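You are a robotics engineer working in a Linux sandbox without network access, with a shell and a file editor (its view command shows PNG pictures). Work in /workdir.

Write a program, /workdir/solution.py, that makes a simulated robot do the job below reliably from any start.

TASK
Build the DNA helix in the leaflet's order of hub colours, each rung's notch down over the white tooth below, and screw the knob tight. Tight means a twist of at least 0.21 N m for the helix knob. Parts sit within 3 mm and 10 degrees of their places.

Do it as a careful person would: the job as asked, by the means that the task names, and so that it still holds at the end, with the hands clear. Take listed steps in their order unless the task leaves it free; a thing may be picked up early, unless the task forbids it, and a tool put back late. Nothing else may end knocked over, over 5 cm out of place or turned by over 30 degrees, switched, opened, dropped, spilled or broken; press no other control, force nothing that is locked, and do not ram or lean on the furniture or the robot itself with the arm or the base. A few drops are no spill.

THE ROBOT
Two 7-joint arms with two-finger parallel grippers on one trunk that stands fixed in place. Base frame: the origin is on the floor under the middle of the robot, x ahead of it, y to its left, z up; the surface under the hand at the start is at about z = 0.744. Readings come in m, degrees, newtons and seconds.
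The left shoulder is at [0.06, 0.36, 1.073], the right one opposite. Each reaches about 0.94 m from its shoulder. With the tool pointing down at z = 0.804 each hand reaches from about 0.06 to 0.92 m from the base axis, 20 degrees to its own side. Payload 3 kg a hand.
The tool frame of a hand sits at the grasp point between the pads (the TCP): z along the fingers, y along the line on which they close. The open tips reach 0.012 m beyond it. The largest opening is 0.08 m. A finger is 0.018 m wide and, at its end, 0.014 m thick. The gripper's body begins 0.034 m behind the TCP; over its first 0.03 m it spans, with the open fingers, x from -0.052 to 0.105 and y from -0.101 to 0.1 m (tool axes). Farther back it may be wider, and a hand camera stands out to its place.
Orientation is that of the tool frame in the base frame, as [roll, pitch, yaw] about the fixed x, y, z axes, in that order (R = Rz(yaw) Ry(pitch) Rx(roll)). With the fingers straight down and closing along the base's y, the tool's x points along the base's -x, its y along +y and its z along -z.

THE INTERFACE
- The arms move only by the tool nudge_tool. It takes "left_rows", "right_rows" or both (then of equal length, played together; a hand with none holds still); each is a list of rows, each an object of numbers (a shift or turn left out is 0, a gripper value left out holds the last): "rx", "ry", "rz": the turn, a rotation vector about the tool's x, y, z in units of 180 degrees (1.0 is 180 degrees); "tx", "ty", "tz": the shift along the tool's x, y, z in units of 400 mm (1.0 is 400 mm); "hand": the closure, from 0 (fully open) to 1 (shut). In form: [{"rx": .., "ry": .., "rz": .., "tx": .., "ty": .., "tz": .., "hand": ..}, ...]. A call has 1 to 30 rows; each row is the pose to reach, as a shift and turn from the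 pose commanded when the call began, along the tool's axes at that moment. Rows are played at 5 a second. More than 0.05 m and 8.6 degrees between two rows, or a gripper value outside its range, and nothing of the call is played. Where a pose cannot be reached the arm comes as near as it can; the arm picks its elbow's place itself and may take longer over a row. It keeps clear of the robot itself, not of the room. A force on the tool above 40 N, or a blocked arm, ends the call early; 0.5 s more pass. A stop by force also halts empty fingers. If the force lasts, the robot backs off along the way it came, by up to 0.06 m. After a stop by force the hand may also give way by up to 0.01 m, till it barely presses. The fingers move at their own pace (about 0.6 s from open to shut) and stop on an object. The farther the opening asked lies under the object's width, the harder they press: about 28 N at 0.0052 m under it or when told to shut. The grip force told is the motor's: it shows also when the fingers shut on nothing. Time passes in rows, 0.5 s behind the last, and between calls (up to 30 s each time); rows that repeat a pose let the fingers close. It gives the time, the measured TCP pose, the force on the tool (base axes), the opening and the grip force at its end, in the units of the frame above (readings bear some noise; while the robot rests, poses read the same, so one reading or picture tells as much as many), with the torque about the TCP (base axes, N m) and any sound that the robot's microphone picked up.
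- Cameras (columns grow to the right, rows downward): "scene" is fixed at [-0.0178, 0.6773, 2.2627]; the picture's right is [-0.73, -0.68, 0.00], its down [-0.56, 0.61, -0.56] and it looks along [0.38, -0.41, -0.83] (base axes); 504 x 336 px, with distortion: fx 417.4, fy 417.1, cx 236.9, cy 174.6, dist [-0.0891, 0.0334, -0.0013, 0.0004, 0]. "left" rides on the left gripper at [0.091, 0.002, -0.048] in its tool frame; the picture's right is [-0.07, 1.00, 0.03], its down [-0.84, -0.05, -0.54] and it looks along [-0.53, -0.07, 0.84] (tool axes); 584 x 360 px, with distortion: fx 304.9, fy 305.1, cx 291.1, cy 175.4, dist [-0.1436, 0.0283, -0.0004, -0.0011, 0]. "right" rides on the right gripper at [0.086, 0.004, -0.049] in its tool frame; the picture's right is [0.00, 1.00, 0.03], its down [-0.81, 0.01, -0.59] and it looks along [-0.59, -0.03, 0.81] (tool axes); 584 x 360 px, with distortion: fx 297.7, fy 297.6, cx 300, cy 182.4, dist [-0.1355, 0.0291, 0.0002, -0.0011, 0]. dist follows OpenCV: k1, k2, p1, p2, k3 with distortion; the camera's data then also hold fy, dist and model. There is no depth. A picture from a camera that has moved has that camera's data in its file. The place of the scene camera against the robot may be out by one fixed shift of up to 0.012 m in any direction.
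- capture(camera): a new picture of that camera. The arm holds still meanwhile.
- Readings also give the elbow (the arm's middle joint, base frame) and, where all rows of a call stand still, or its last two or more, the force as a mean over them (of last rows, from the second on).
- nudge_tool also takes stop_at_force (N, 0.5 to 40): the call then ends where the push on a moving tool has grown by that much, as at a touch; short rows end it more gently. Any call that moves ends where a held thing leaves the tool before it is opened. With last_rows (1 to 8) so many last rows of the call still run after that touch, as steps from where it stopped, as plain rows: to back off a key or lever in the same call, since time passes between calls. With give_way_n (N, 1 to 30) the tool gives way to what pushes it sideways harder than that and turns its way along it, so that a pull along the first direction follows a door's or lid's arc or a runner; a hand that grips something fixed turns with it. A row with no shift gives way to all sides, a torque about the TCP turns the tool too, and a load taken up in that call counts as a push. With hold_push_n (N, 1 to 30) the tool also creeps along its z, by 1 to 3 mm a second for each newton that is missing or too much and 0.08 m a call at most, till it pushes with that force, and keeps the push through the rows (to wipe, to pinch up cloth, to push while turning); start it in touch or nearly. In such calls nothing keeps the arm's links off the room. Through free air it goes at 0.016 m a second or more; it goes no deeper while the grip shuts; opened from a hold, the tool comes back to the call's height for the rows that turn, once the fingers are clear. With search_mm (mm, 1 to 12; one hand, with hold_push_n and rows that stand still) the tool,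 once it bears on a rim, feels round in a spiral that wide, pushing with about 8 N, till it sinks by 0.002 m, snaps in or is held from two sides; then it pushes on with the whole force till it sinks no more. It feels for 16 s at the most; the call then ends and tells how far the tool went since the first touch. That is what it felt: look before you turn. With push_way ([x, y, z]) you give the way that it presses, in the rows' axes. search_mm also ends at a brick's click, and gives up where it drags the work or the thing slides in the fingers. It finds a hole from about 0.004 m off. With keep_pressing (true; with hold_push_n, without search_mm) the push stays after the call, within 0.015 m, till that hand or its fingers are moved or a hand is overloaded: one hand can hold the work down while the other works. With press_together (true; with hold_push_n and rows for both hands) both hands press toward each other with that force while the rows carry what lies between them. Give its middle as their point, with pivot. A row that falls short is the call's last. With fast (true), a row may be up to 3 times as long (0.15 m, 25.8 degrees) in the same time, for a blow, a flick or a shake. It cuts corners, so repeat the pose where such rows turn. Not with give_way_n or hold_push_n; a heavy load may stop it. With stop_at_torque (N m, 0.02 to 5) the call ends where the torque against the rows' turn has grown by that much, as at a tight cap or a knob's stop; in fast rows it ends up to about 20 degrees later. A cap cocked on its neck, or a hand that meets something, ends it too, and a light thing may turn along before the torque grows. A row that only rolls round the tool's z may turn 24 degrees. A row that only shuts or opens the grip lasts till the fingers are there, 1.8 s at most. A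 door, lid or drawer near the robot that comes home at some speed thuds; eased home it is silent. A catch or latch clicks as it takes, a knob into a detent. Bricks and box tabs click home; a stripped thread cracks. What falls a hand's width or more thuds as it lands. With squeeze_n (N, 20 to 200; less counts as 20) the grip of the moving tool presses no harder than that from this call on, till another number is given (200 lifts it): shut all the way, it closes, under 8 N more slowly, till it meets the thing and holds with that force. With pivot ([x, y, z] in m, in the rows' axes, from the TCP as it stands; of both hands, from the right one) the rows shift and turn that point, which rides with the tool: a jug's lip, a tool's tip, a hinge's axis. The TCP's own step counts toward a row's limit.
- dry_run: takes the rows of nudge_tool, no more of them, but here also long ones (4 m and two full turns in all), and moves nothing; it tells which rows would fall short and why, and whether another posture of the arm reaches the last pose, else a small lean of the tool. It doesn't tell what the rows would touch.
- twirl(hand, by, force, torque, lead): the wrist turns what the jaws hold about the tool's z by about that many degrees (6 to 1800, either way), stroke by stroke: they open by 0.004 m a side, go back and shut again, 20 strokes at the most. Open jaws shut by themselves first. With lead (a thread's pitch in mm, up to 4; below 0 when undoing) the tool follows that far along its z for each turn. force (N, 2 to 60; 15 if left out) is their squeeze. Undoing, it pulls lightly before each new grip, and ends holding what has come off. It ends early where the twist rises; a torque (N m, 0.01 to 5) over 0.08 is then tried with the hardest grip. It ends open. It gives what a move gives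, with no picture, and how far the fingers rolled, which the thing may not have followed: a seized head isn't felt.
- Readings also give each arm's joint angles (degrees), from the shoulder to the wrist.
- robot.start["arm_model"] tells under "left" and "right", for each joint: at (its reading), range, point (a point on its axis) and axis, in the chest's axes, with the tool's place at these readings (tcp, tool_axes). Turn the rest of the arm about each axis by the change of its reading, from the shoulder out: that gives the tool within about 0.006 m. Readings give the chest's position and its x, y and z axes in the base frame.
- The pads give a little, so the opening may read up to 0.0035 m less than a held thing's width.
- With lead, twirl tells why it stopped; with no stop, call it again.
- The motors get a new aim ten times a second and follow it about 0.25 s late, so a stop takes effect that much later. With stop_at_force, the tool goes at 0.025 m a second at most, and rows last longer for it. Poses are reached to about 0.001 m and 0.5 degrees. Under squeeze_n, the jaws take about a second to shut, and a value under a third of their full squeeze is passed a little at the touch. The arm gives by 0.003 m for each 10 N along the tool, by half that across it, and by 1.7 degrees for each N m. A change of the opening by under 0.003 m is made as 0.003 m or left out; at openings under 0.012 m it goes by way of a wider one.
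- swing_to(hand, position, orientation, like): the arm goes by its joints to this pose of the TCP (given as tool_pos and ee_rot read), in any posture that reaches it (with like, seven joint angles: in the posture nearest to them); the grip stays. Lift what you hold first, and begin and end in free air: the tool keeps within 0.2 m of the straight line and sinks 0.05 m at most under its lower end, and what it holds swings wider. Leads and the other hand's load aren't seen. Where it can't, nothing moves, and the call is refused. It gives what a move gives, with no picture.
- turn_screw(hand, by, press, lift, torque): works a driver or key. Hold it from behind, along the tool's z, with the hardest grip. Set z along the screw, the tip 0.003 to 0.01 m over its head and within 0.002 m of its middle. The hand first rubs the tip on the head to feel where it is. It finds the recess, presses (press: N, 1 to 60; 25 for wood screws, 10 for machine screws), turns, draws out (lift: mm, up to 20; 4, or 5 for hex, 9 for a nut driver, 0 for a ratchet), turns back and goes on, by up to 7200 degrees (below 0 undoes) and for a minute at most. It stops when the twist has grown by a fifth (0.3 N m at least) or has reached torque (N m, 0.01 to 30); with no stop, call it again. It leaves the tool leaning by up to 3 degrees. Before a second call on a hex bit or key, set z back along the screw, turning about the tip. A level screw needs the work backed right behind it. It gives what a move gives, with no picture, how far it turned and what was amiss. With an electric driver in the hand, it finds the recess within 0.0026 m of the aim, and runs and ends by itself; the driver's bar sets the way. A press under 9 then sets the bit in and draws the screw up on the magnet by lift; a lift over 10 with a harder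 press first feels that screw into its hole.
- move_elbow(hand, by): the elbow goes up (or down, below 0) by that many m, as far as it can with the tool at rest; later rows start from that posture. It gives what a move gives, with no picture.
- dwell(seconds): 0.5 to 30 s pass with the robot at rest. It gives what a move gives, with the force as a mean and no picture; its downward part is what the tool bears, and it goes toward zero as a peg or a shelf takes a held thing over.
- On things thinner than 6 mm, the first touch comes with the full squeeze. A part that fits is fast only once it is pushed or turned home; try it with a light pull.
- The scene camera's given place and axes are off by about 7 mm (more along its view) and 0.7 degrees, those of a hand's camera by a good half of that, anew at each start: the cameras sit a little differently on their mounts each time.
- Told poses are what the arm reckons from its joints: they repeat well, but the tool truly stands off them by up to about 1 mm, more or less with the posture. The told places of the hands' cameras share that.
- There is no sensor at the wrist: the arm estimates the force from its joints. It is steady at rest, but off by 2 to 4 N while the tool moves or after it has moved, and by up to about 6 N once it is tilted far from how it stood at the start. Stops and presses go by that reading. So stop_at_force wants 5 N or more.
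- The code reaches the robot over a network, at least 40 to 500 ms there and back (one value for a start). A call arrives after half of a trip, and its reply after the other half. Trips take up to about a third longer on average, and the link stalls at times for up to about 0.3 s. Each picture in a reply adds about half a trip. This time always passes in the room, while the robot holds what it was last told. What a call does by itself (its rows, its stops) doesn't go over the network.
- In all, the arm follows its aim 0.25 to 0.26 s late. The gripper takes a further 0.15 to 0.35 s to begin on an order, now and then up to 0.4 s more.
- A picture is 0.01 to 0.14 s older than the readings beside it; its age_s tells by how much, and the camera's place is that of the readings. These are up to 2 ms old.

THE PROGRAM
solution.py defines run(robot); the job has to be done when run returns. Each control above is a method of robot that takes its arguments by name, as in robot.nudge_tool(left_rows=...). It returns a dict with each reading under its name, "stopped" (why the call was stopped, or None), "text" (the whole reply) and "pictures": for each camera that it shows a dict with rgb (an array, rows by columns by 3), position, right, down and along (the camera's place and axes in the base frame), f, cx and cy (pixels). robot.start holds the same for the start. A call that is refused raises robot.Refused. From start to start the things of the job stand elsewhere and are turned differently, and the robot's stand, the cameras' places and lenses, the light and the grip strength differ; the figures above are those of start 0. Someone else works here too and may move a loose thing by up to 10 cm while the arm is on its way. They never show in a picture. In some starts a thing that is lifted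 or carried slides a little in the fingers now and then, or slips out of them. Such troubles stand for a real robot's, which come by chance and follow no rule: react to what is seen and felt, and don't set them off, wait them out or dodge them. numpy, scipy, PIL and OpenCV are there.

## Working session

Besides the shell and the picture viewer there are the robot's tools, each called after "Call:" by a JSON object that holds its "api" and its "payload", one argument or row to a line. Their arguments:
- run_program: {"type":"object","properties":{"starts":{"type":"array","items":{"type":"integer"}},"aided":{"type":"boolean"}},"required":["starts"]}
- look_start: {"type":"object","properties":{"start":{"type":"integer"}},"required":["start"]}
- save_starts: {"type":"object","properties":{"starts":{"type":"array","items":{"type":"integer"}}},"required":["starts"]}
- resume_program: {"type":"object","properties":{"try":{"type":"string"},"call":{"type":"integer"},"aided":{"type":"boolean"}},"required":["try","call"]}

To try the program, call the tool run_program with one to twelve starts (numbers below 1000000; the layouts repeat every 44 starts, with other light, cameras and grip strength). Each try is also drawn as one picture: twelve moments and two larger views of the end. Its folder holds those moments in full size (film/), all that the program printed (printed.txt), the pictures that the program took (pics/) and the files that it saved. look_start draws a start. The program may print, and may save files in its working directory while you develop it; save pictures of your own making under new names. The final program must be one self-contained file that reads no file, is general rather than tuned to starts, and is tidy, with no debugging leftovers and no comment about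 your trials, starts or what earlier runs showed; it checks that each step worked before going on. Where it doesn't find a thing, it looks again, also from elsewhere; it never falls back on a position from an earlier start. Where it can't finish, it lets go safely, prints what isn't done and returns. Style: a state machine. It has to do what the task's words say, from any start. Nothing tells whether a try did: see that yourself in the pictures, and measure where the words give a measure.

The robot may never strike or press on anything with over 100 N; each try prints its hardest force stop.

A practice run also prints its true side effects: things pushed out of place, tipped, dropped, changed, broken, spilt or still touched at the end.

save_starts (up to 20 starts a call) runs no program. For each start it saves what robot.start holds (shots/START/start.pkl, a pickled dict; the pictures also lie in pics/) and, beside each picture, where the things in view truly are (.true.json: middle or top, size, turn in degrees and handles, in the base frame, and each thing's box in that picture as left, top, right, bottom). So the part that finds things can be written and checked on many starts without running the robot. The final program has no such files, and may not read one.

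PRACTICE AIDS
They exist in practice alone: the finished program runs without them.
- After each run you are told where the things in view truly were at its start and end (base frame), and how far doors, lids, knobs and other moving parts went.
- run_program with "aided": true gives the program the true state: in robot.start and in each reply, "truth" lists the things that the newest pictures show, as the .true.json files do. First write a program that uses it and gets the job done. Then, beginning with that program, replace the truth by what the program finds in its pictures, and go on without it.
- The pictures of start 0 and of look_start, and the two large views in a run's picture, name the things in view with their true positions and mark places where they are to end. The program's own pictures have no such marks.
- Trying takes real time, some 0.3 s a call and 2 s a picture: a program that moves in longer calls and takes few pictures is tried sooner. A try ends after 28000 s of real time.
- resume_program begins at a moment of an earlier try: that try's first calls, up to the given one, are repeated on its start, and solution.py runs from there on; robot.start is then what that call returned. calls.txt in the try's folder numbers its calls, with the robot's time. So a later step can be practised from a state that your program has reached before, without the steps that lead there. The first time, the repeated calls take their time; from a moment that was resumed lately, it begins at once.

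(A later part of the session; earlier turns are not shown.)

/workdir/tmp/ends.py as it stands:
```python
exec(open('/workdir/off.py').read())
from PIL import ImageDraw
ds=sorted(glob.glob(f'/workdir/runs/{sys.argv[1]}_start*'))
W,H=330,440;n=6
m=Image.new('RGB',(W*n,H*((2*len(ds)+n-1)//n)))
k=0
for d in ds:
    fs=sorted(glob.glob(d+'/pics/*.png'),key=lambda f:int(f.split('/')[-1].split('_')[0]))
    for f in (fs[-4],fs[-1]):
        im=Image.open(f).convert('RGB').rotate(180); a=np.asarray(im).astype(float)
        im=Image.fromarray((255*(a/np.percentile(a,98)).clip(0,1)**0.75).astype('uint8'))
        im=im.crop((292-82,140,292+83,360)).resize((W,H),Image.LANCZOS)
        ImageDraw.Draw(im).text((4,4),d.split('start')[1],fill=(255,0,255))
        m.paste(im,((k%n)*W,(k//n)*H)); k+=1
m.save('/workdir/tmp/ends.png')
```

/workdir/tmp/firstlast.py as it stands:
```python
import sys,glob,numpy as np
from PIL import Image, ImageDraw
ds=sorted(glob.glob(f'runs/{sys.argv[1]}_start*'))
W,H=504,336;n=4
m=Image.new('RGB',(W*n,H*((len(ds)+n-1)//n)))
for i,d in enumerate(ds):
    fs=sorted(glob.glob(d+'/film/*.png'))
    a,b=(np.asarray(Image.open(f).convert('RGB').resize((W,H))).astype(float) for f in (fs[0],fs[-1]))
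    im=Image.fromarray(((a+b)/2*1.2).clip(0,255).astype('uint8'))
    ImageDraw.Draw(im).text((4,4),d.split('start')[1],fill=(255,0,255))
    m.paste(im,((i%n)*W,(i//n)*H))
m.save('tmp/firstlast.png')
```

Call:
{"api": "run_program", "payload": {
  "starts": [7565,7571,7630,7657,7709,7758,7812,7860,7908,7956,8007,8014]
}}

```text
start 7565: the program ran to its end; ended at 2361 s after 1115 calls; force stops 0; side effects: none; picture: runs/054_start7565/film.png
truly, at the start (base frame, m): helix stand middle [0.685, -0.051, 0.845], turned -94.0 degrees; helix rung middle [0.699, -0.226, 0.763], turned 86.0 degrees; helix rung middle [0.693, 0.301, 0.763], turned 62.0 degrees; helix rung middle [0.691, 0.142, 0.763], turned 110.0 degrees; helix rung middle [0.665, -0.385, 0.763], turned -77.0 degrees; helix rung middle [0.759, 0.151, 0.763], turned -68.0 degrees; helix rung middle [0.634, 0.141, 0.763], turned 108.0 degrees; helix rung middle [0.641, -0.248, 0.763], turned 80.0 degrees; helix rung middle [0.6, 0.277, 0.763], turned 98.0 degrees; helix rung middle [0.768, -0.238, 0.763], turned 105.0 degrees; helix rung middle [0.724, -0.381, 0.763], turned -85.0 degrees; helix knob middle [0.809, -0.421, 0.764], turned -19.0 degrees; right rung tray middle [0.716, -0.294, 0.758], turned -84.0 degrees; left rung tray middle [0.672, 0.215, 0.758], turned -76.0 degrees
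truly, at the end (base frame, m): helix stand middle [0.685, -0.051, 0.845], turned -94.0 degrees; helix rung middle [0.685, -0.051, 0.86], turned 86.0 degrees; helix rung middle [0.685, -0.051, 0.89], turned 158.0 degrees; helix rung middle [0.685, -0.051, 0.815], turned -23.0 degrees; helix rung middle [0.684, -0.051, 0.83], turned 14.0 degrees; helix rung middle [0.685, -0.051, 0.92], turned -130.0 degrees; helix rung middle [0.685, -0.052, 0.785], turned -94.0 degrees; helix rung middle [0.685, -0.051, 0.875], turned 122.0 degrees; helix rung middle [0.685, -0.051, 0.8], turned -58.0 degrees; helix rung middle [0.685, -0.051, 0.905], turned -166.0 degrees; helix rung middle [0.684, -0.051, 0.845], turned 50.0 degrees; helix knob middle [0.685, -0.051, 0.936], turned -68.0 degrees
The leaflet's order: red, blue, green, yellow, yellow, red, green, blue, red, yellow
FETCH: the green rung did not come into the hand
FETCH: the right arm was stopped: stopped in row 6 (right hand): the held thing left the tool; the commanded pose is now the measured one
THREAD: the knob has slid in the fingers
The helix is built, and the knob took a twist of 0.37 N m.

start 7571: the program ran to its end; ended at 2412 s after 1691 calls; force stops 0; side effects: none; picture: runs/054_start7571/film.png
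truly, at the start (base frame, m): helix stand middle [0.746, 0.053, 0.838], turned -11.0 degrees; helix rung middle [0.772, 0.43, 0.756], turned -120.0 degrees; helix rung middle [0.772, -0.268, 0.756], turned -63.0 degrees; helix rung middle [0.667, 0.402, 0.756], turned 98.0 degrees; helix rung middle [0.729, -0.121, 0.756], turned 129.0 degrees; helix rung middle [0.801, -0.114, 0.756], turned -76.0 degrees; helix rung middle [0.819, 0.309, 0.756], turned -82.0 degrees; helix rung middle [0.691, 0.263, 0.756], turned -100.0 degrees; helix rung middle [0.86, -0.072, 0.756], turned -84.0 degrees; helix rung middle [0.831, -0.245, 0.756], turned -68.0 degrees; helix rung middle [0.752, 0.285, 0.756], turned 92.0 degrees; helix knob middle [0.889, -0.2, 0.757], turned -85.0 degrees; left rung tray middle [0.733, 0.348, 0.75], turned -78.0 degrees; right rung tray middle [0.811, -0.174, 0.75], turned -78.0 degrees
truly, at the end (base frame, m): helix stand middle [0.746, 0.053, 0.838], turned -11.0 degrees; helix rung middle [0.746, 0.053, 0.852], turned 170.0 degrees; helix rung middle [0.746, 0.053, 0.793], turned 26.0 degrees; helix rung middle [0.746, 0.053, 0.867], turned -154.0 degrees; helix rung middle [0.746, 0.053, 0.823], turned 98.0 degrees; helix rung middle [0.746, 0.053, 0.837], turned 133.0 degrees; helix rung middle [0.746, 0.053, 0.897], turned -82.0 degrees; helix rung middle [0.746, 0.053, 0.808], turned 61.0 degrees; helix rung middle [0.746, 0.053, 0.882], turned -118.0 degrees; helix rung middle [0.747, 0.052, 0.778], turned -11.0 degrees; helix rung middle [0.746, 0.053, 0.912], turned -46.0 degrees; helix knob middle [0.373, 0.024, 0.758], turned 0.0 degrees
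The leaflet's order: red, blue, green, yellow, yellow, red, green, blue, red, yellow
FETCH: the yellow rung did not come into the hand
FETCH: the blue rung could not be gripped where it lay
FETCH: the right arm was stopped: stopped in row 18 (right hand): the held thing left the tool; the commanded pose is now the measured one
FETCH: the knob is not where it was
FETCH: no knob is to be seen
FETCH: no knob is to be seen
FETCH: no knob is to be seen
FETCH: no knob is to be seen
FETCH: no knob is to be seen
FETCH: no knob is to be seen
FETCH: no knob is to be seen
FETCH: no knob is to be seen
FETCH: no knob is to be seen
FETCH: no knob is to be seen
FETCH: no knob is to be seen
FETCH: no knob is to be seen
FETCH: no knob is to be seen
FETCH: no knob is to be seen
Not done: 10 of the 10 rungs are set, and the knob is not tight.

start 7630: the program ran to its end; ended at 1697 s after 904 calls; force stops 0; side effects: none; picture: runs/054_start7630/film.png
truly, at the start (base frame, m): helix stand middle [0.666, -0.02, 0.834], turned 96.0 degrees; helix rung middle [0.665, 0.169, 0.752], turned -109.0 degrees; helix rung middle [0.606, -0.177, 0.752], turned -115.0 degrees; helix rung middle [0.741, -0.233, 0.752], turned 90.0 degrees; helix rung middle [0.744, 0.17, 0.752], turned -80.0 degrees; helix rung middle [0.686, 0.311, 0.752], turned 81.0 degrees; helix rung middle [0.812, 0.161, 0.752], turned -103.0 degrees; helix rung middle [0.559, -0.32, 0.752], turned 71.0 degrees; helix rung middle [0.765, 0.337, 0.752], turned 86.0 degrees; helix rung middle [0.667, -0.201, 0.752], turned -105.0 degrees; helix rung middle [0.628, -0.344, 0.752], turned 59.0 degrees; helix knob middle [0.717, -0.392, 0.753], turned 118.0 degrees; right rung tray middle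 [0.661, -0.268, 0.747], turned -107.0 degrees; left rung tray middle [0.754, 0.244, 0.747], turned -98.0 degrees
truly, at the end (base frame, m): helix stand middle [0.666, -0.02, 0.834], turned 96.0 degrees; helix rung middle [0.667, -0.019, 0.774], turned 95.0 degrees; helix rung middle [0.667, -0.02, 0.789], turned 132.0 degrees; helix rung middle [0.666, -0.019, 0.804], turned 167.0 degrees; helix rung middle [0.666, -0.02, 0.834], turned -120.0 degrees; helix rung middle [0.667, -0.02, 0.819], turned -157.0 degrees; helix rung middle [0.667, -0.02, 0.849], turned -85.0 degrees; helix rung middle [0.666, -0.019, 0.864], turned -49.0 degrees; helix rung middle [0.666, -0.019, 0.879], turned -13.0 degrees; helix rung middle [0.666, -0.02, 0.894], turned 23.0 degrees; helix rung middle [0.667, -0.02, 0.909], turned 60.0 degrees; helix knob middle [0.666, -0.02, 0.925], turned 147.0 degrees; crayons middle [0.367, -0.736, 0.748], turned -69.0 degrees
The leaflet's order: red, blue, green, yellow, yellow, red, green, blue, red, yellow
The helix is built, and the knob took a twist of 0.37 N m.

start 7657: the program ran to its end; ended at 1754 s after 954 calls; force stops 0; side effects: none; picture: runs/054_start7657/film.png
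truly, at the start (base frame, m): helix stand middle [0.765, -0.042, 0.836], turned -98.0 degrees; helix rung middle [0.786, -0.215, 0.754], turned -83.0 degrees; helix rung middle [0.753, 0.165, 0.754], turned -84.0 degrees; helix rung middle [0.583, 0.306, 0.754], turned 100.0 degrees; helix rung middle [0.868, -0.221, 0.754], turned -85.0 degrees; helix rung middle [0.662, 0.293, 0.754], turned 123.0 degrees; helix rung middle [0.722, -0.366, 0.754], turned 95.0 degrees; helix rung middle [0.611, 0.169, 0.754], turned 122.0 degrees; helix rung middle [0.719, -0.215, 0.754], turned -95.0 degrees; helix rung middle [0.787, -0.344, 0.754], turned 74.0 degrees; helix rung middle [0.685, 0.155, 0.754], turned 117.0 degrees; helix knob middle [0.845, -0.344, 0.755], turned -9.0 degrees; left rung tray middle [0.674, 0.229, 0.749], turned -82.0 degrees; right rung tray middle [0.786, -0.281, 0.749], turned -94.0 degrees; helix leaflet middle [0.943, 0.132, 0.873], turned -78.0 degrees
truly, at the end (base frame, m): helix stand middle [0.765, -0.041, 0.836], turned -98.0 degrees; helix rung middle [0.765, -0.041, 0.896], turned -170.0 degrees; helix rung middle [0.765, -0.041, 0.881], turned 154.0 degrees; helix rung middle [0.765, -0.041, 0.866], turned 118.0 degrees; helix rung middle [0.765, -0.041, 0.911], turned -133.0 degrees; helix rung middle [0.765, -0.041, 0.821], turned 10.0 degrees; helix rung middle [0.765, -0.041, 0.776], turned -98.0 degrees; helix rung middle [0.765, -0.041, 0.806], turned -26.0 degrees; helix rung middle [0.765, -0.041, 0.791], turned -62.0 degrees; helix rung middle [0.765, -0.041, 0.851], turned 83.0 degrees; helix rung middle [0.765, -0.041, 0.836], turned 46.0 degrees; helix knob middle [0.765, -0.041, 0.927], turned -62.0 degrees
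The leaflet's order: red, blue, green, yellow, yellow, red, green, blue, red, yellow
FETCH: the blue rung did not come into the hand
The helix is built, and the knob took a twist of 0.36 N m.

start 7709: the program ran to its end; ended at 1940 s after 952 calls; force stops 0; side effects: none; picture: runs/054_start7709/film.png
truly, at the start (base frame, m): helix stand middle [0.743, -0.161, 0.845], turned -21.0 degrees; helix rung middle [0.792, -0.5, 0.763], turned 115.0 degrees; helix rung middle [0.639, 0.209, 0.763], turned 110.0 degrees; helix rung middle [0.757, 0.196, 0.763], turned 82.0 degrees; helix rung middle [0.67, -0.38, 0.763], turned 124.0 degrees; helix rung middle [0.791, -0.334, 0.763], turned 121.0 degrees; helix rung middle [0.773, 0.048, 0.763], turned -88.0 degrees; helix rung middle [0.728, -0.335, 0.763], turned 123.0 degrees; helix rung middle [0.725, -0.506, 0.763], turned -57.0 degrees; helix rung middle [0.632, 0.048, 0.763], turned 95.0 degrees; helix rung middle [0.703, 0.05, 0.763], turned 103.0 degrees; helix knob middle [0.815, -0.425, 0.764], turned -125.0 degrees; right rung tray middle [0.762, -0.412, 0.758], turned -69.0 degrees; left rung tray middle [0.708, 0.125, 0.758], turned -85.0 degrees; helix leaflet middle [0.978, -0.105, 0.882], turned -87.0 degrees
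truly, at the end (base frame, m): helix stand middle [0.798, -0.099, 0.845], turned -22.0 degrees; helix rung middle [0.798, -0.1, 0.86], turned 159.0 degrees; helix rung middle [0.798, -0.1, 0.8], turned 15.0 degrees; helix rung middle [0.798, -0.099, 0.815], turned 51.0 degrees; helix rung middle [0.798, -0.099, 0.845], turned 123.0 degrees; helix rung middle [0.798, -0.099, 0.92], turned -58.0 degrees; helix rung middle [0.798, -0.099, 0.785], turned -21.0 degrees; helix rung middle [0.798, -0.099, 0.875], turned -165.0 degrees; helix rung middle [0.798, -0.099, 0.89], turned -129.0 degrees; helix rung middle [0.798, -0.099, 0.905], turned -93.0 degrees; helix rung middle [0.798, -0.1, 0.83], turned 87.0 degrees; helix knob middle [0.798, -0.099, 0.936], turned -150.0 degrees
The leaflet's order: red, blue, green, yellow, yellow, red, green, blue, red, yellow
MEASURE_STAND: the stand is not where it was
The helix is built, and the knob took a twist of 0.40 N m.

start 7758: the program ran to its end; ended at 1955 s after 908 calls; force stops 0; side effects: none; picture: runs/054_start7758/film.png
truly, at the start (base frame, m): helix stand middle [0.64, -0.014, 0.833], turned -106.0 degrees; helix rung middle [0.687, 0.297, 0.751], turned 141.0 degrees; helix rung middle [0.686, 0.191, 0.751], turned 109.0 degrees; helix rung middle [0.589, 0.301, 0.751], turned -87.0 degrees; helix rung middle [0.681, -0.366, 0.751], turned 93.0 degrees; helix rung middle [0.723, -0.169, 0.751], turned -62.0 degrees; helix rung middle [0.778, 0.188, 0.751], turned -89.0 degrees; helix rung middle [0.621, 0.173, 0.751], turned -68.0 degrees; helix rung middle [0.679, -0.193, 0.751], turned 118.0 degrees; helix rung middle [0.748, -0.34, 0.751], turned -74.0 degrees; helix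 rung middle [0.601, -0.233, 0.751], turned 103.0 degrees; helix knob middle [0.786, -0.301, 0.752], turned -131.0 degrees; left rung tray middle [0.682, 0.256, 0.746], turned -77.0 degrees; right rung tray middle [0.707, -0.274, 0.746], turned -69.0 degrees
truly, at the end (base frame, m): helix stand middle [0.64, -0.014, 0.833], turned -106.0 degrees; helix rung middle [0.64, -0.015, 0.848], turned 73.0 degrees; helix rung middle [0.641, -0.014, 0.788], turned -71.0 degrees; helix rung middle [0.64, -0.014, 0.863], turned 109.0 degrees; helix rung middle [0.64, -0.015, 0.818], turned 2.0 degrees; helix rung middle [0.64, -0.014, 0.908], turned -142.0 degrees; helix rung middle [0.64, -0.014, 0.893], turned -179.0 degrees; helix rung middle [0.64, -0.015, 0.803], turned -32.0 degrees; helix rung middle [0.64, -0.014, 0.878], turned 145.0 degrees; helix rung middle [0.64, -0.014, 0.773], turned -107.0 degrees; helix rung middle [0.641, -0.014, 0.833], turned 38.0 degrees; helix knob middle [0.64, -0.014, 0.924], turned -152.0 degrees
The leaflet's order: red, blue, green, yellow, yellow, red, green, blue, red, yellow
The helix is built, and the knob took a twist of 0.32 N m.

start 7812: the program ran to its end; ended at 1998 s after 1087 calls; force stops 0; side effects: none; picture: runs/054_start7812/film.png
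truly, at the start (base frame, m): helix stand middle [0.689, -0.273, 0.835], turned -48.0 degrees; helix rung middle [0.786, -0.068, 0.753], turned -85.0 degrees; helix rung middle [0.599, -0.434, 0.753], turned -92.0 degrees; helix rung middle [0.677, -0.447, 0.753], turned -91.0 degrees; helix rung middle [0.642, -0.577, 0.753], turned -99.0 degrees; helix rung middle [0.72, -0.054, 0.753], turned -103.0 degrees; helix rung middle [0.849, -0.085, 0.753], turned -94.0 degrees; helix rung middle [0.57, -0.578, 0.753], turned 74.0 degrees; helix rung middle [0.897, 0.091, 0.753], turned 156.0 degrees; helix rung middle [0.772, 0.072, 0.753], turned 74.0 degrees; helix rung middle [0.745, -0.485, 0.753], turned -103.0 degrees; helix knob middle [0.796, -0.584, 0.75], turned 114.0 degrees; left rung tray middle [0.804, -0.01, 0.748], turned -111.0 degrees; clay middle [0.471, -1.013, 0.75], turned -101.0 degrees; crayons middle [0.324, -1.079, 0.749], turned 16.0 degrees
truly, at the end (base frame, m): helix stand middle [0.744, -0.278, 0.835], turned -54.0 degrees; helix rung middle [0.744, -0.278, 0.85], turned 126.0 degrees; helix rung middle [0.744, -0.278, 0.79], turned -18.0 degrees; helix rung middle [0.744, -0.278, 0.805], turned 18.0 degrees; helix rung middle [0.744, -0.278, 0.82], turned 54.0 degrees; helix rung middle [0.744, -0.278, 0.91], turned -89.0 degrees; helix rung middle [0.744, -0.278, 0.895], turned -125.0 degrees; helix rung middle [0.744, -0.278, 0.865], turned 162.0 degrees; helix rung middle [0.744, -0.278, 0.88], turned -162.0 degrees; helix rung middle [0.744, -0.279, 0.775], turned -54.0 degrees; helix rung middle [0.744, -0.278, 0.835], turned 90.0 degrees; helix knob middle [0.744, -0.278, 0.926], turned 78.0 degrees; right rung tray middle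 [0.663, -0.52, 0.748], turned -100.0 degrees
The leaflet's order: red, blue, green, yellow, yellow, red, green, blue, red, yellow
FETCH: the right arm was stopped: stopped in row 7 (right hand): the held thing left the tool; the commanded pose is now the measured one
FETCH: the blue rung did not come into the hand
The helix is built, and the knob took a twist of 0.38 N m.

start 7860: the program ran to its end; ended at 1450 s after 892 calls; force stops 0; side effects: none; picture: runs/054_start7860/film.png
truly, at the start (base frame, m): helix stand middle [0.712, 0.026, 0.831], turned 97.0 degrees; helix rung middle [0.656, 0.196, 0.749], turned -78.0 degrees; helix rung middle [0.745, 0.198, 0.749], turned -33.0 degrees; helix rung middle [0.861, -0.169, 0.749], turned 105.0 degrees; helix rung middle [0.777, -0.311, 0.749], turned -90.0 degrees; helix rung middle [0.701, 0.339, 0.749], turned 81.0 degrees; helix rung middle [0.571, 0.117, 0.745], turned 116.0 degrees; helix rung middle [0.611, 0.357, 0.749], turned -72.0 degrees; helix rung middle [0.788, -0.162, 0.749], turned 100.0 degrees; helix rung middle [0.724, -0.181, 0.749], turned 111.0 degrees; helix rung middle [0.713, -0.318, 0.749], turned 83.0 degrees; helix knob middle [0.853, -0.34, 0.75], turned 6.0 degrees; left rung tray middle [0.704, 0.276, 0.744], turned -81.0 degrees; right rung tray middle [0.79, -0.237, 0.744], turned -88.0 degrees; helix leaflet middle [1.008, 0.065, 0.869], turned -81.0 degrees
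truly, at the end (base frame, m): helix stand middle [0.783, -0.023, 0.839], turned 99.0 degrees; helix rung middle [0.656, 0.196, 0.749], turned -78.0 degrees; helix rung middle [0.745, 0.198, 0.749], turned -33.0 degrees; helix rung middle [0.861, -0.169, 0.749], turned 105.0 degrees; helix rung middle [0.777, -0.31, 0.749], turned -89.0 degrees; helix rung middle [0.701, 0.339, 0.749], turned 81.0 degrees; helix rung middle [0.571, 0.117, 0.745], turned 116.0 degrees; helix rung middle [0.611, 0.357, 0.749], turned -72.0 degrees; helix rung middle [0.783, -0.029, 0.795], turned 126.0 degrees; helix rung middle [0.783, -0.031, 0.78], turned 94.0 degrees; helix rung middle [0.713, -0.318, 0.749], turned 83.0 degrees; helix knob middle [0.853, -0.34, 0.75], turned 6.0 degrees
The leaflet's order: red, blue, green, yellow, yellow, red, green, blue, red, yellow
CHECK_RUNG: the right arm does not get to [ 0.754 -0.037  1.066]
RECOVER: the right arm does not get to [ 0.756 -0.039  1.066]
MEASURE_STAND: the stand is not where it was
MEASURE_STAND: the stand is not where it was
MEASURE_STAND: the stand is not where it was
MEASURE_STAND: the stand is not where it was
MEASURE_STAND: the stand is not where it was
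MEASURE_STAND: the stand is not where it was
MEASURE_STAND: the stand is not where it was
MEASURE_STAND: the stand is not where it was
MEASURE_STAND: the stand is not where it was
MEASURE_STAND: the stand is not where it was
MEASURE_STAND: the stand is not where it was
MEASURE_STAND: the stand is not where it was
MEASURE_STAND: the stand is not where it was
MEASURE_STAND: the stand is not where it was
MEASURE_STAND: the stand is not where it was
Not done: 1 of the 10 rungs are set, and the knob is not tight.

start 7908: the program ran to its end; ended at 1912 s after 1000 calls; force stops 0; side effects: none; picture: runs/054_start7908/film.png
truly, at the start (base frame, m): helix stand middle [0.703, -0.07, 0.832], turned -148.0 degrees; helix rung middle [0.682, 0.278, 0.75], turned 103.0 degrees; helix rung middle [0.75, -0.41, 0.75], turned -61.0 degrees; helix rung middle [0.725, 0.124, 0.75], turned 97.0 degrees; helix rung middle [0.775, 0.277, 0.75], turned -84.0 degrees; helix rung middle [0.835, -0.19, 0.75], turned 115.0 degrees; helix rung middle [0.844, 0.163, 0.75], turned -74.0 degrees; helix rung middle [0.702, -0.268, 0.75], turned 107.0 degrees; helix rung middle [0.823, -0.375, 0.75], turned -54.0 degrees; helix rung middle [0.789, 0.117, 0.75], turned 98.0 degrees; helix rung middle [0.773, -0.237, 0.75], turned 119.0 degrees; helix knob middle [0.872, -0.282, 0.751], turned -34.0 degrees; right rung tray middle [0.792, -0.294, 0.745], turned -67.0 degrees; left rung tray middle [0.77, 0.209, 0.745], turned -84.0 degrees
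truly, at the end (base frame, m): helix stand middle [0.703, -0.07, 0.832], turned -148.0 degrees; helix rung middle [0.703, -0.07, 0.772], turned -147.0 degrees; helix rung middle [0.703, -0.07, 0.877], turned 105.0 degrees; helix rung middle [0.703, -0.07, 0.862], turned 69.0 degrees; helix rung middle [0.703, -0.07, 0.817], turned -39.0 degrees; helix rung middle [0.703, -0.07, 0.907], turned 177.0 degrees; helix rung middle [0.703, -0.071, 0.847], turned 33.0 degrees; helix rung middle [0.703, -0.07, 0.802], turned -75.0 degrees; helix rung middle [0.703, -0.07, 0.787], turned -111.0 degrees; helix rung middle [0.703, -0.071, 0.892], turned 141.0 degrees; helix rung middle [0.703, -0.07, 0.832], turned -3.0 degrees; helix knob middle [0.703, -0.07, 0.923], turned -176.0 degrees
The leaflet's order: red, blue, green, yellow, yellow, red, green, blue, red, yellow
FETCH: the left arm was stopped: stopped in row 5 (left hand): the held thing left the tool; the commanded pose is now the measured one
FETCH: the left arm was stopped: stopped in row 7 (left hand): the held thing left the tool; the commanded pose is now the measured one
The helix is built, and the knob took a twist of 0.31 N m.

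start 7956: the program ran to its end; ended at 2004 s after 958 calls; force stops 0; side effects: none; picture: runs/054_start7956/film.png
truly, at the start (base frame, m): helix stand middle [0.646, -0.02, 0.843], turned 97.0 degrees; helix rung middle [0.797, 0.338, 0.761], turned 145.0 degrees; helix rung middle [0.694, 0.309, 0.761], turned -84.0 degrees; helix rung middle [0.643, -0.204, 0.761], turned -86.0 degrees; helix rung middle [0.617, -0.34, 0.761], turned 91.0 degrees; helix rung middle [0.579, -0.191, 0.761], turned -88.0 degrees; helix rung middle [0.619, 0.265, 0.758], turned 80.0 degrees; helix rung middle [0.681, 0.164, 0.761], turned 92.0 degrees; helix rung middle [0.774, 0.151, 0.761], turned 81.0 degrees; helix rung middle [0.683, -0.342, 0.761], turned -88.0 degrees; helix rung middle [0.724, -0.219, 0.761], turned 112.0 degrees; helix knob middle [0.745, -0.362, 0.762], turned 150.0 degrees; left rung tray middle [0.766, 0.235, 0.756], turned -93.0 degrees; right rung tray middle [0.668, -0.277, 0.756], turned -86.0 degrees; helix leaflet middle [0.986, 0.043, 0.881], turned -96.0 degrees
truly, at the end (base frame, m): helix stand middle [0.646, -0.02, 0.843], turned 97.0 degrees; helix rung middle [0.646, -0.02, 0.903], turned 26.0 degrees; helix rung middle [0.646, -0.02, 0.798], turned 135.0 degrees; helix rung middle [0.646, -0.02, 0.813], turned 170.0 degrees; helix rung middle [0.647, -0.02, 0.828], turned -153.0 degrees; helix rung middle [0.646, -0.021, 0.918], turned 62.0 degrees; helix rung middle [0.646, -0.02, 0.783], turned 98.0 degrees; helix rung middle [0.646, -0.02, 0.873], turned -45.0 degrees; helix rung middle [0.646, -0.021, 0.888], turned -10.0 degrees; helix rung middle [0.646, -0.021, 0.858], turned -81.0 degrees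; helix rung middle [0.646, -0.021, 0.843], turned -118.0 degrees; helix knob middle [0.646, -0.02, 0.934], turned 115.0 degrees; crayons middle [0.37, -0.758, 0.757], turned -49.0 degrees
The leaflet's order: red, blue, green, yellow, yellow, red, green, blue, red, yellow
The helix is built, and the knob took a twist of 0.32 N m.

start 8007: the program ran to its end; ended at 1737 s after 829 calls; force stops 0; side effects: none; picture: runs/054_start8007/film.png
truly, at the start (base frame, m): helix stand middle [0.745, -0.167, 0.843], turned -106.0 degrees; helix rung middle [0.765, 0.01, 0.761], turned 99.0 degrees; helix rung middle [0.82, -0.346, 0.761], turned 92.0 degrees; helix rung middle [0.705, -0.012, 0.761], turned -80.0 degrees; helix rung middle [0.693, -0.503, 0.761], turned 82.0 degrees; helix rung middle [0.655, 0.121, 0.761], turned -85.0 degrees; helix rung middle [0.83, 0.036, 0.761], turned 119.0 degrees; helix rung middle [0.764, -0.501, 0.761], turned 88.0 degrees; helix rung middle [0.711, 0.173, 0.761], turned -84.0 degrees; helix rung middle [0.679, -0.35, 0.761], turned 73.0 degrees; helix rung middle [0.743, -0.362, 0.761], turned -102.0 degrees; helix knob middle [0.841, -0.509, 0.762], turned 173.0 degrees; left rung tray middle [0.735, 0.089, 0.755], turned -73.0 degrees; right rung tray middle [0.748, -0.429, 0.755], turned -85.0 degrees
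truly, at the end (base frame, m): helix stand middle [0.744, -0.168, 0.843], turned -106.0 degrees; helix rung middle [0.744, -0.168, 0.857], turned 73.0 degrees; helix rung middle [0.744, -0.168, 0.887], turned 145.0 degrees; helix rung middle [0.744, -0.168, 0.813], turned -35.0 degrees; helix rung middle [0.744, -0.168, 0.842], turned 37.0 degrees; helix rung middle [0.744, -0.168, 0.828], turned 1.0 degrees; helix rung middle [0.744, -0.167, 0.902], turned -179.0 degrees; helix rung middle [0.744, -0.168, 0.872], turned 109.0 degrees; helix rung middle [0.744, -0.168, 0.798], turned -70.0 degrees; helix rung middle [0.744, -0.168, 0.783], turned -107.0 degrees; helix rung middle [0.744, -0.167, 0.917], turned -140.0 degrees; helix knob middle [0.744, -0.168, 0.933], turned 155.0 degrees
The leaflet's order: red, blue, green, yellow, yellow, red, green, blue, red, yellow
The helix is built, and the knob took a twist of 0.31 N m.

start 8014: the program ran to its end; ended at 1943 s after 1088 calls; force stops 0; side effects: none; picture: runs/054_start8014/film.png
truly, at the start (base frame, m): helix stand middle [0.77, -0.123, 0.839], turned 163.0 degrees; helix rung middle [0.852, 0.037, 0.757], turned -106.0 degrees; helix rung middle [0.755, 0.229, 0.757], turned -76.0 degrees; helix rung middle [0.843, 0.183, 0.757], turned 114.0 degrees; helix rung middle [0.796, -0.433, 0.757], turned 68.0 degrees; helix rung middle [0.863, -0.283, 0.757], turned -68.0 degrees; helix rung middle [0.772, 0.037, 0.757], turned 57.0 degrees; helix rung middle [0.704, 0.064, 0.757], turned -114.0 degrees; helix rung middle [0.724, -0.291, 0.757], turned -68.0 degrees; helix rung middle [0.701, -0.42, 0.757], turned -90.0 degrees; helix rung middle [0.784, -0.305, 0.757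], turned 107.0 degrees; helix knob middle [0.868, -0.433, 0.758], turned -180.0 degrees; left rung tray middle [0.795, 0.127, 0.752], turned -106.0 degrees
truly, at the end (base frame, m): helix stand middle [0.77, -0.123, 0.839], turned 163.0 degrees; helix rung middle [0.77, -0.123, 0.899], turned 91.0 degrees; helix rung middle [0.77, -0.123, 0.884], turned 55.0 degrees; helix rung middle [0.77, -0.123, 0.869], turned 19.0 degrees; helix rung middle [0.77, -0.123, 0.839], turned -53.0 degrees; helix rung middle [0.77, -0.123, 0.914], turned 125.0 degrees; helix rung middle [0.77, -0.123, 0.854], turned -17.0 degrees; helix rung middle [0.77, -0.123, 0.809], turned -124.0 degrees; helix rung middle [0.77, -0.123, 0.794], turned -160.0 degrees; helix rung middle [0.77, -0.122, 0.779], turned 164.0 degrees; helix rung middle [0.77, -0.123, 0.824], turned -88.0 degrees; helix knob middle [0.77, -0.123, 0.93], turned -106.0 degrees
The leaflet's order: red, blue, green, yellow, yellow, red, green, blue, red, yellow
FETCH: the right arm was stopped: stopped in row 6 (right hand): the held thing left the tool; the commanded pose is now the measured one
FETCH: the right arm was stopped: stopped in row 21 (right hand): the held thing left the tool; the commanded pose is now the measured one
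FETCH: the right arm was stopped: stopped in row 19 (right hand): the held thing left the tool; the commanded pose is now the measured one
The helix is built, and the knob took a twist of 0.37 N m.
```

```bash
cd /workdir && python3 tmp/firstlast.py 054
```

```text
(no output)
```

View /workdir/tmp/firstlast.png

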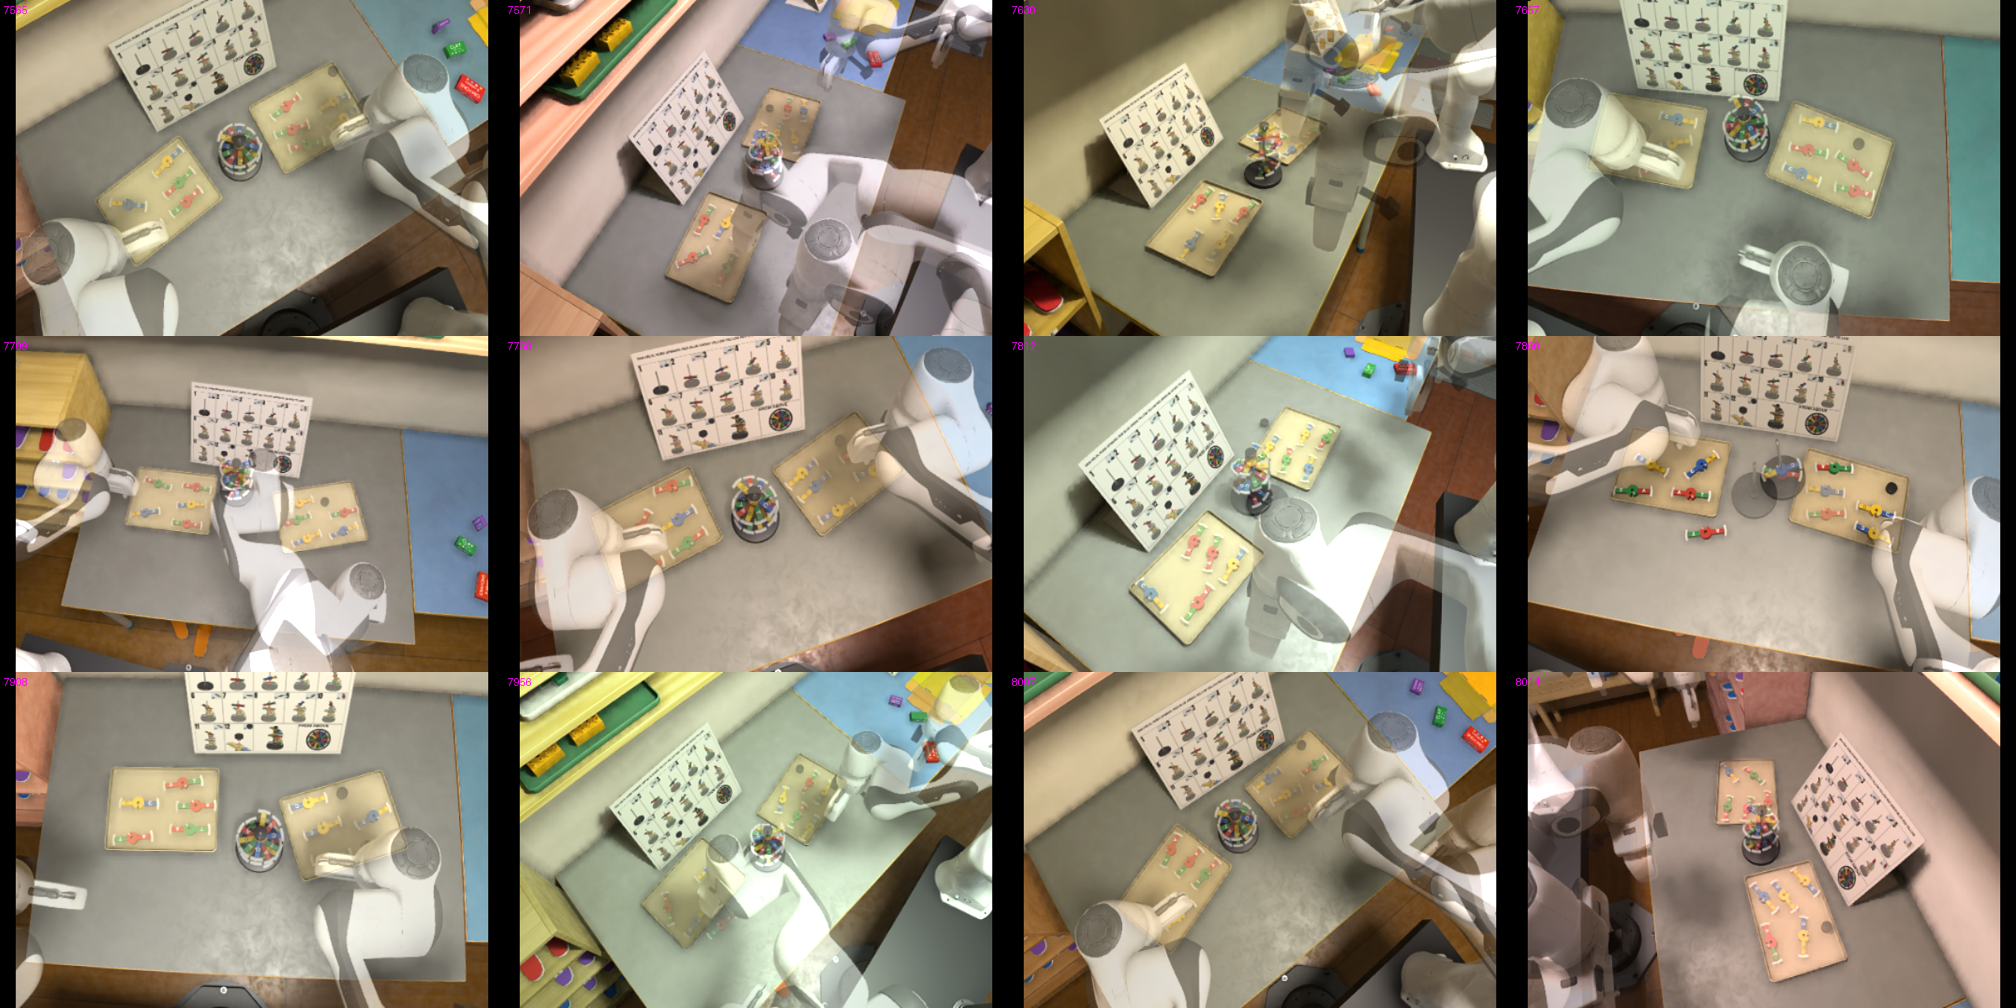

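View /workdir/runs/054_start7860/film.png

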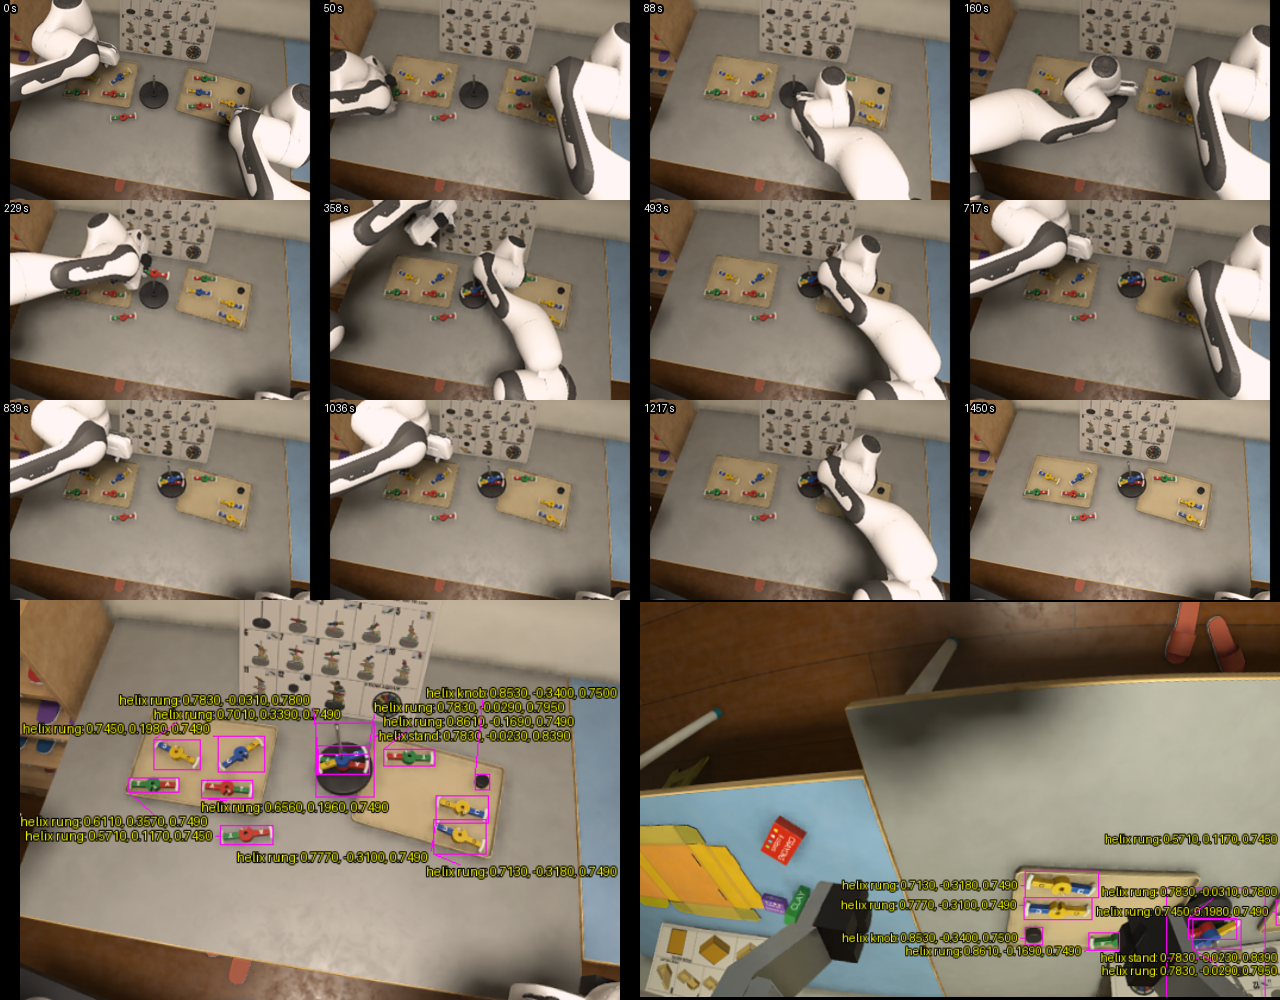

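View /workdir/runs/054_start7812/film.png

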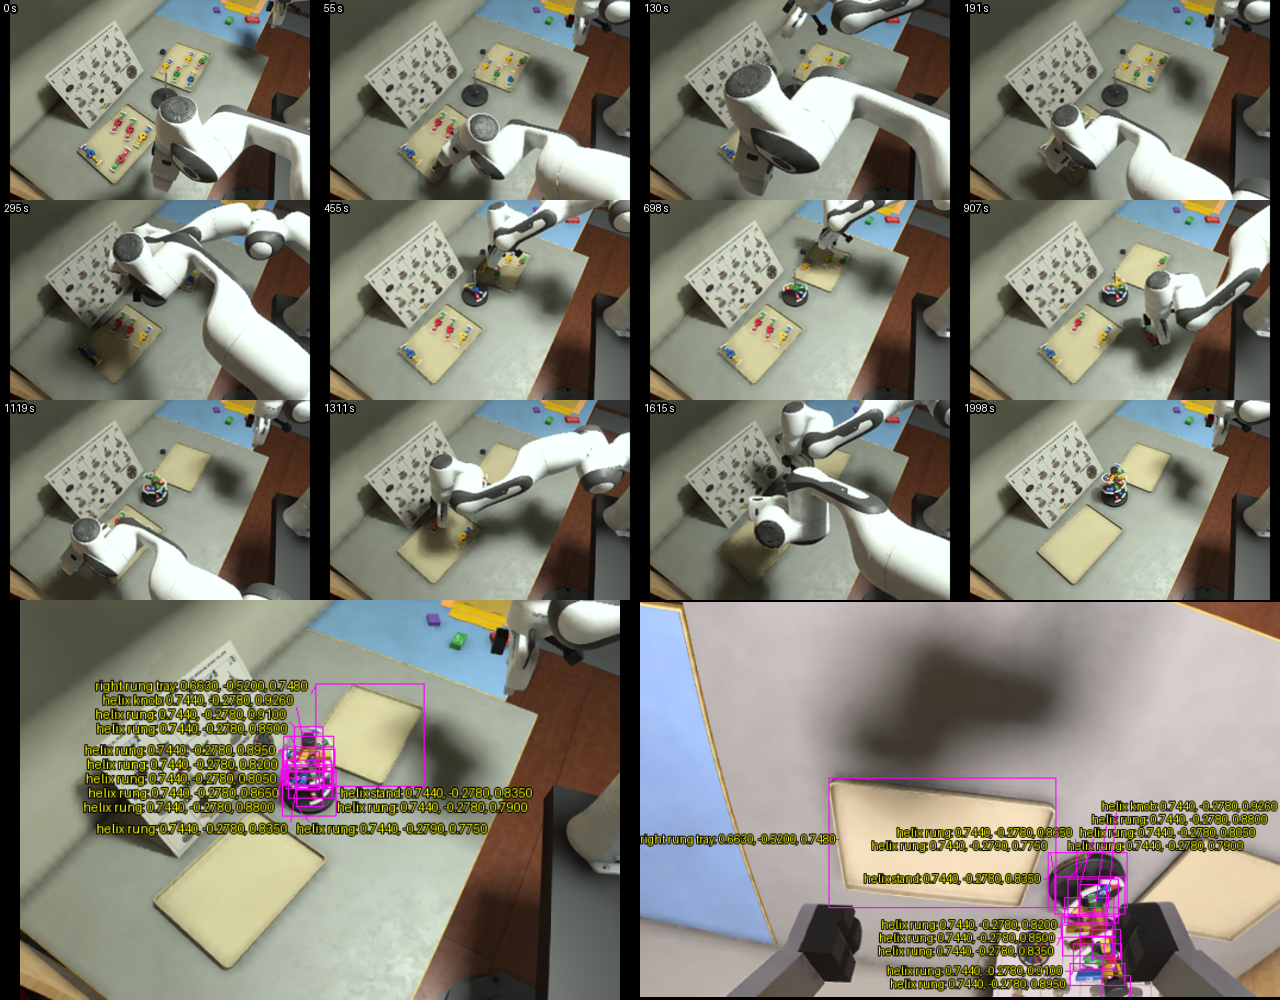

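View /workdir/runs/054_start7571/film.png

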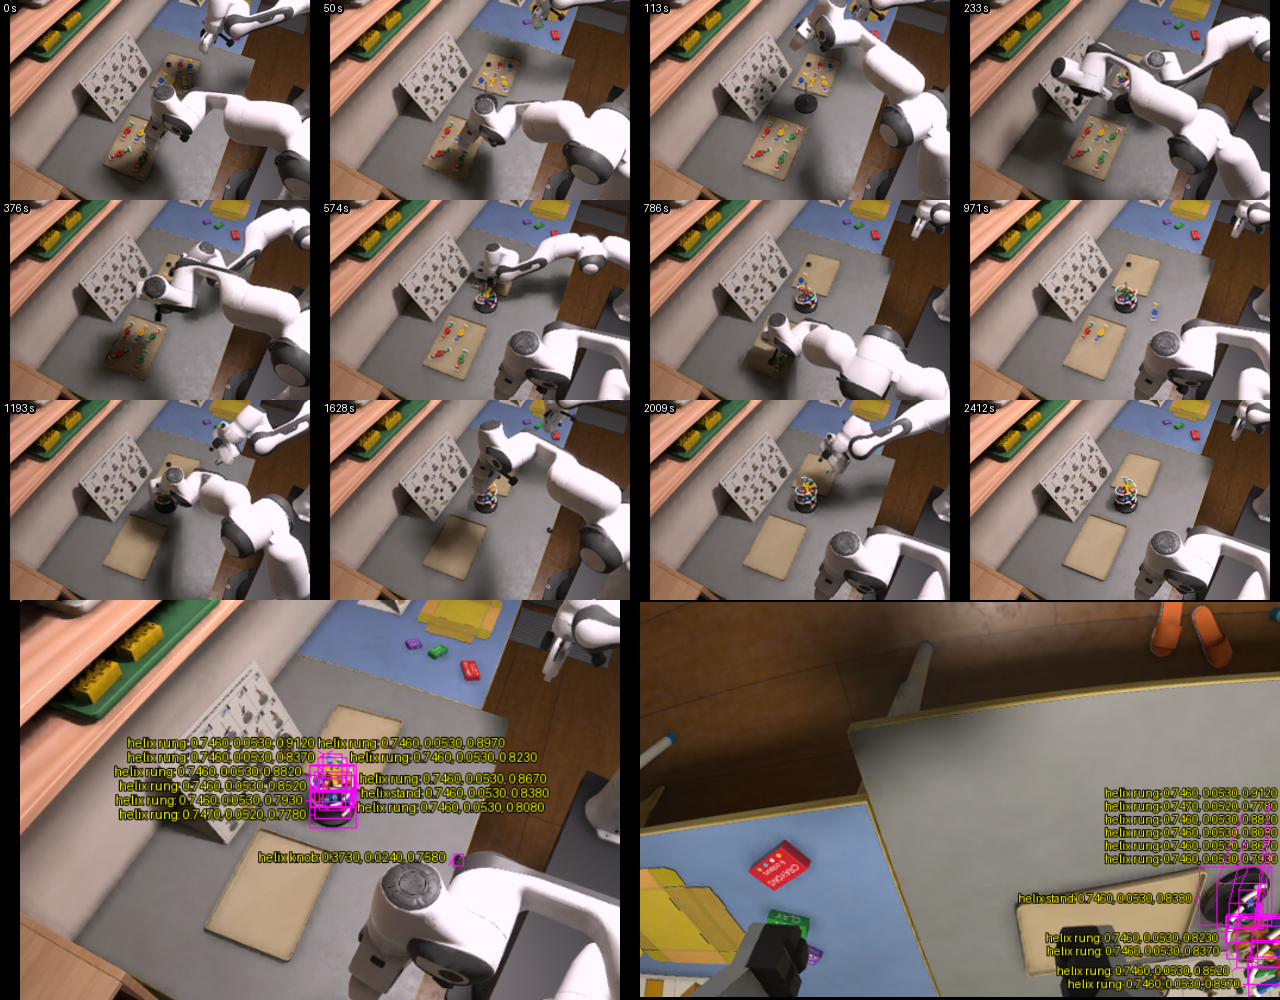

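```bash
cd /workdir && md5sum solution.py && wc -l solution.py && ls runs | tail -14 && python3 tmp/ends.py 054
```

```text
35f0fc8c41212deb260201559cb393a1  solution.py
2466 solution.py
053_start7474
053_start7500
054_start7565
054_start7571
054_start7630
054_start7657
054_start7709
054_start7758
054_start7812
054_start7860
054_start7908
054_start7956
054_start8007
054_start8014
```

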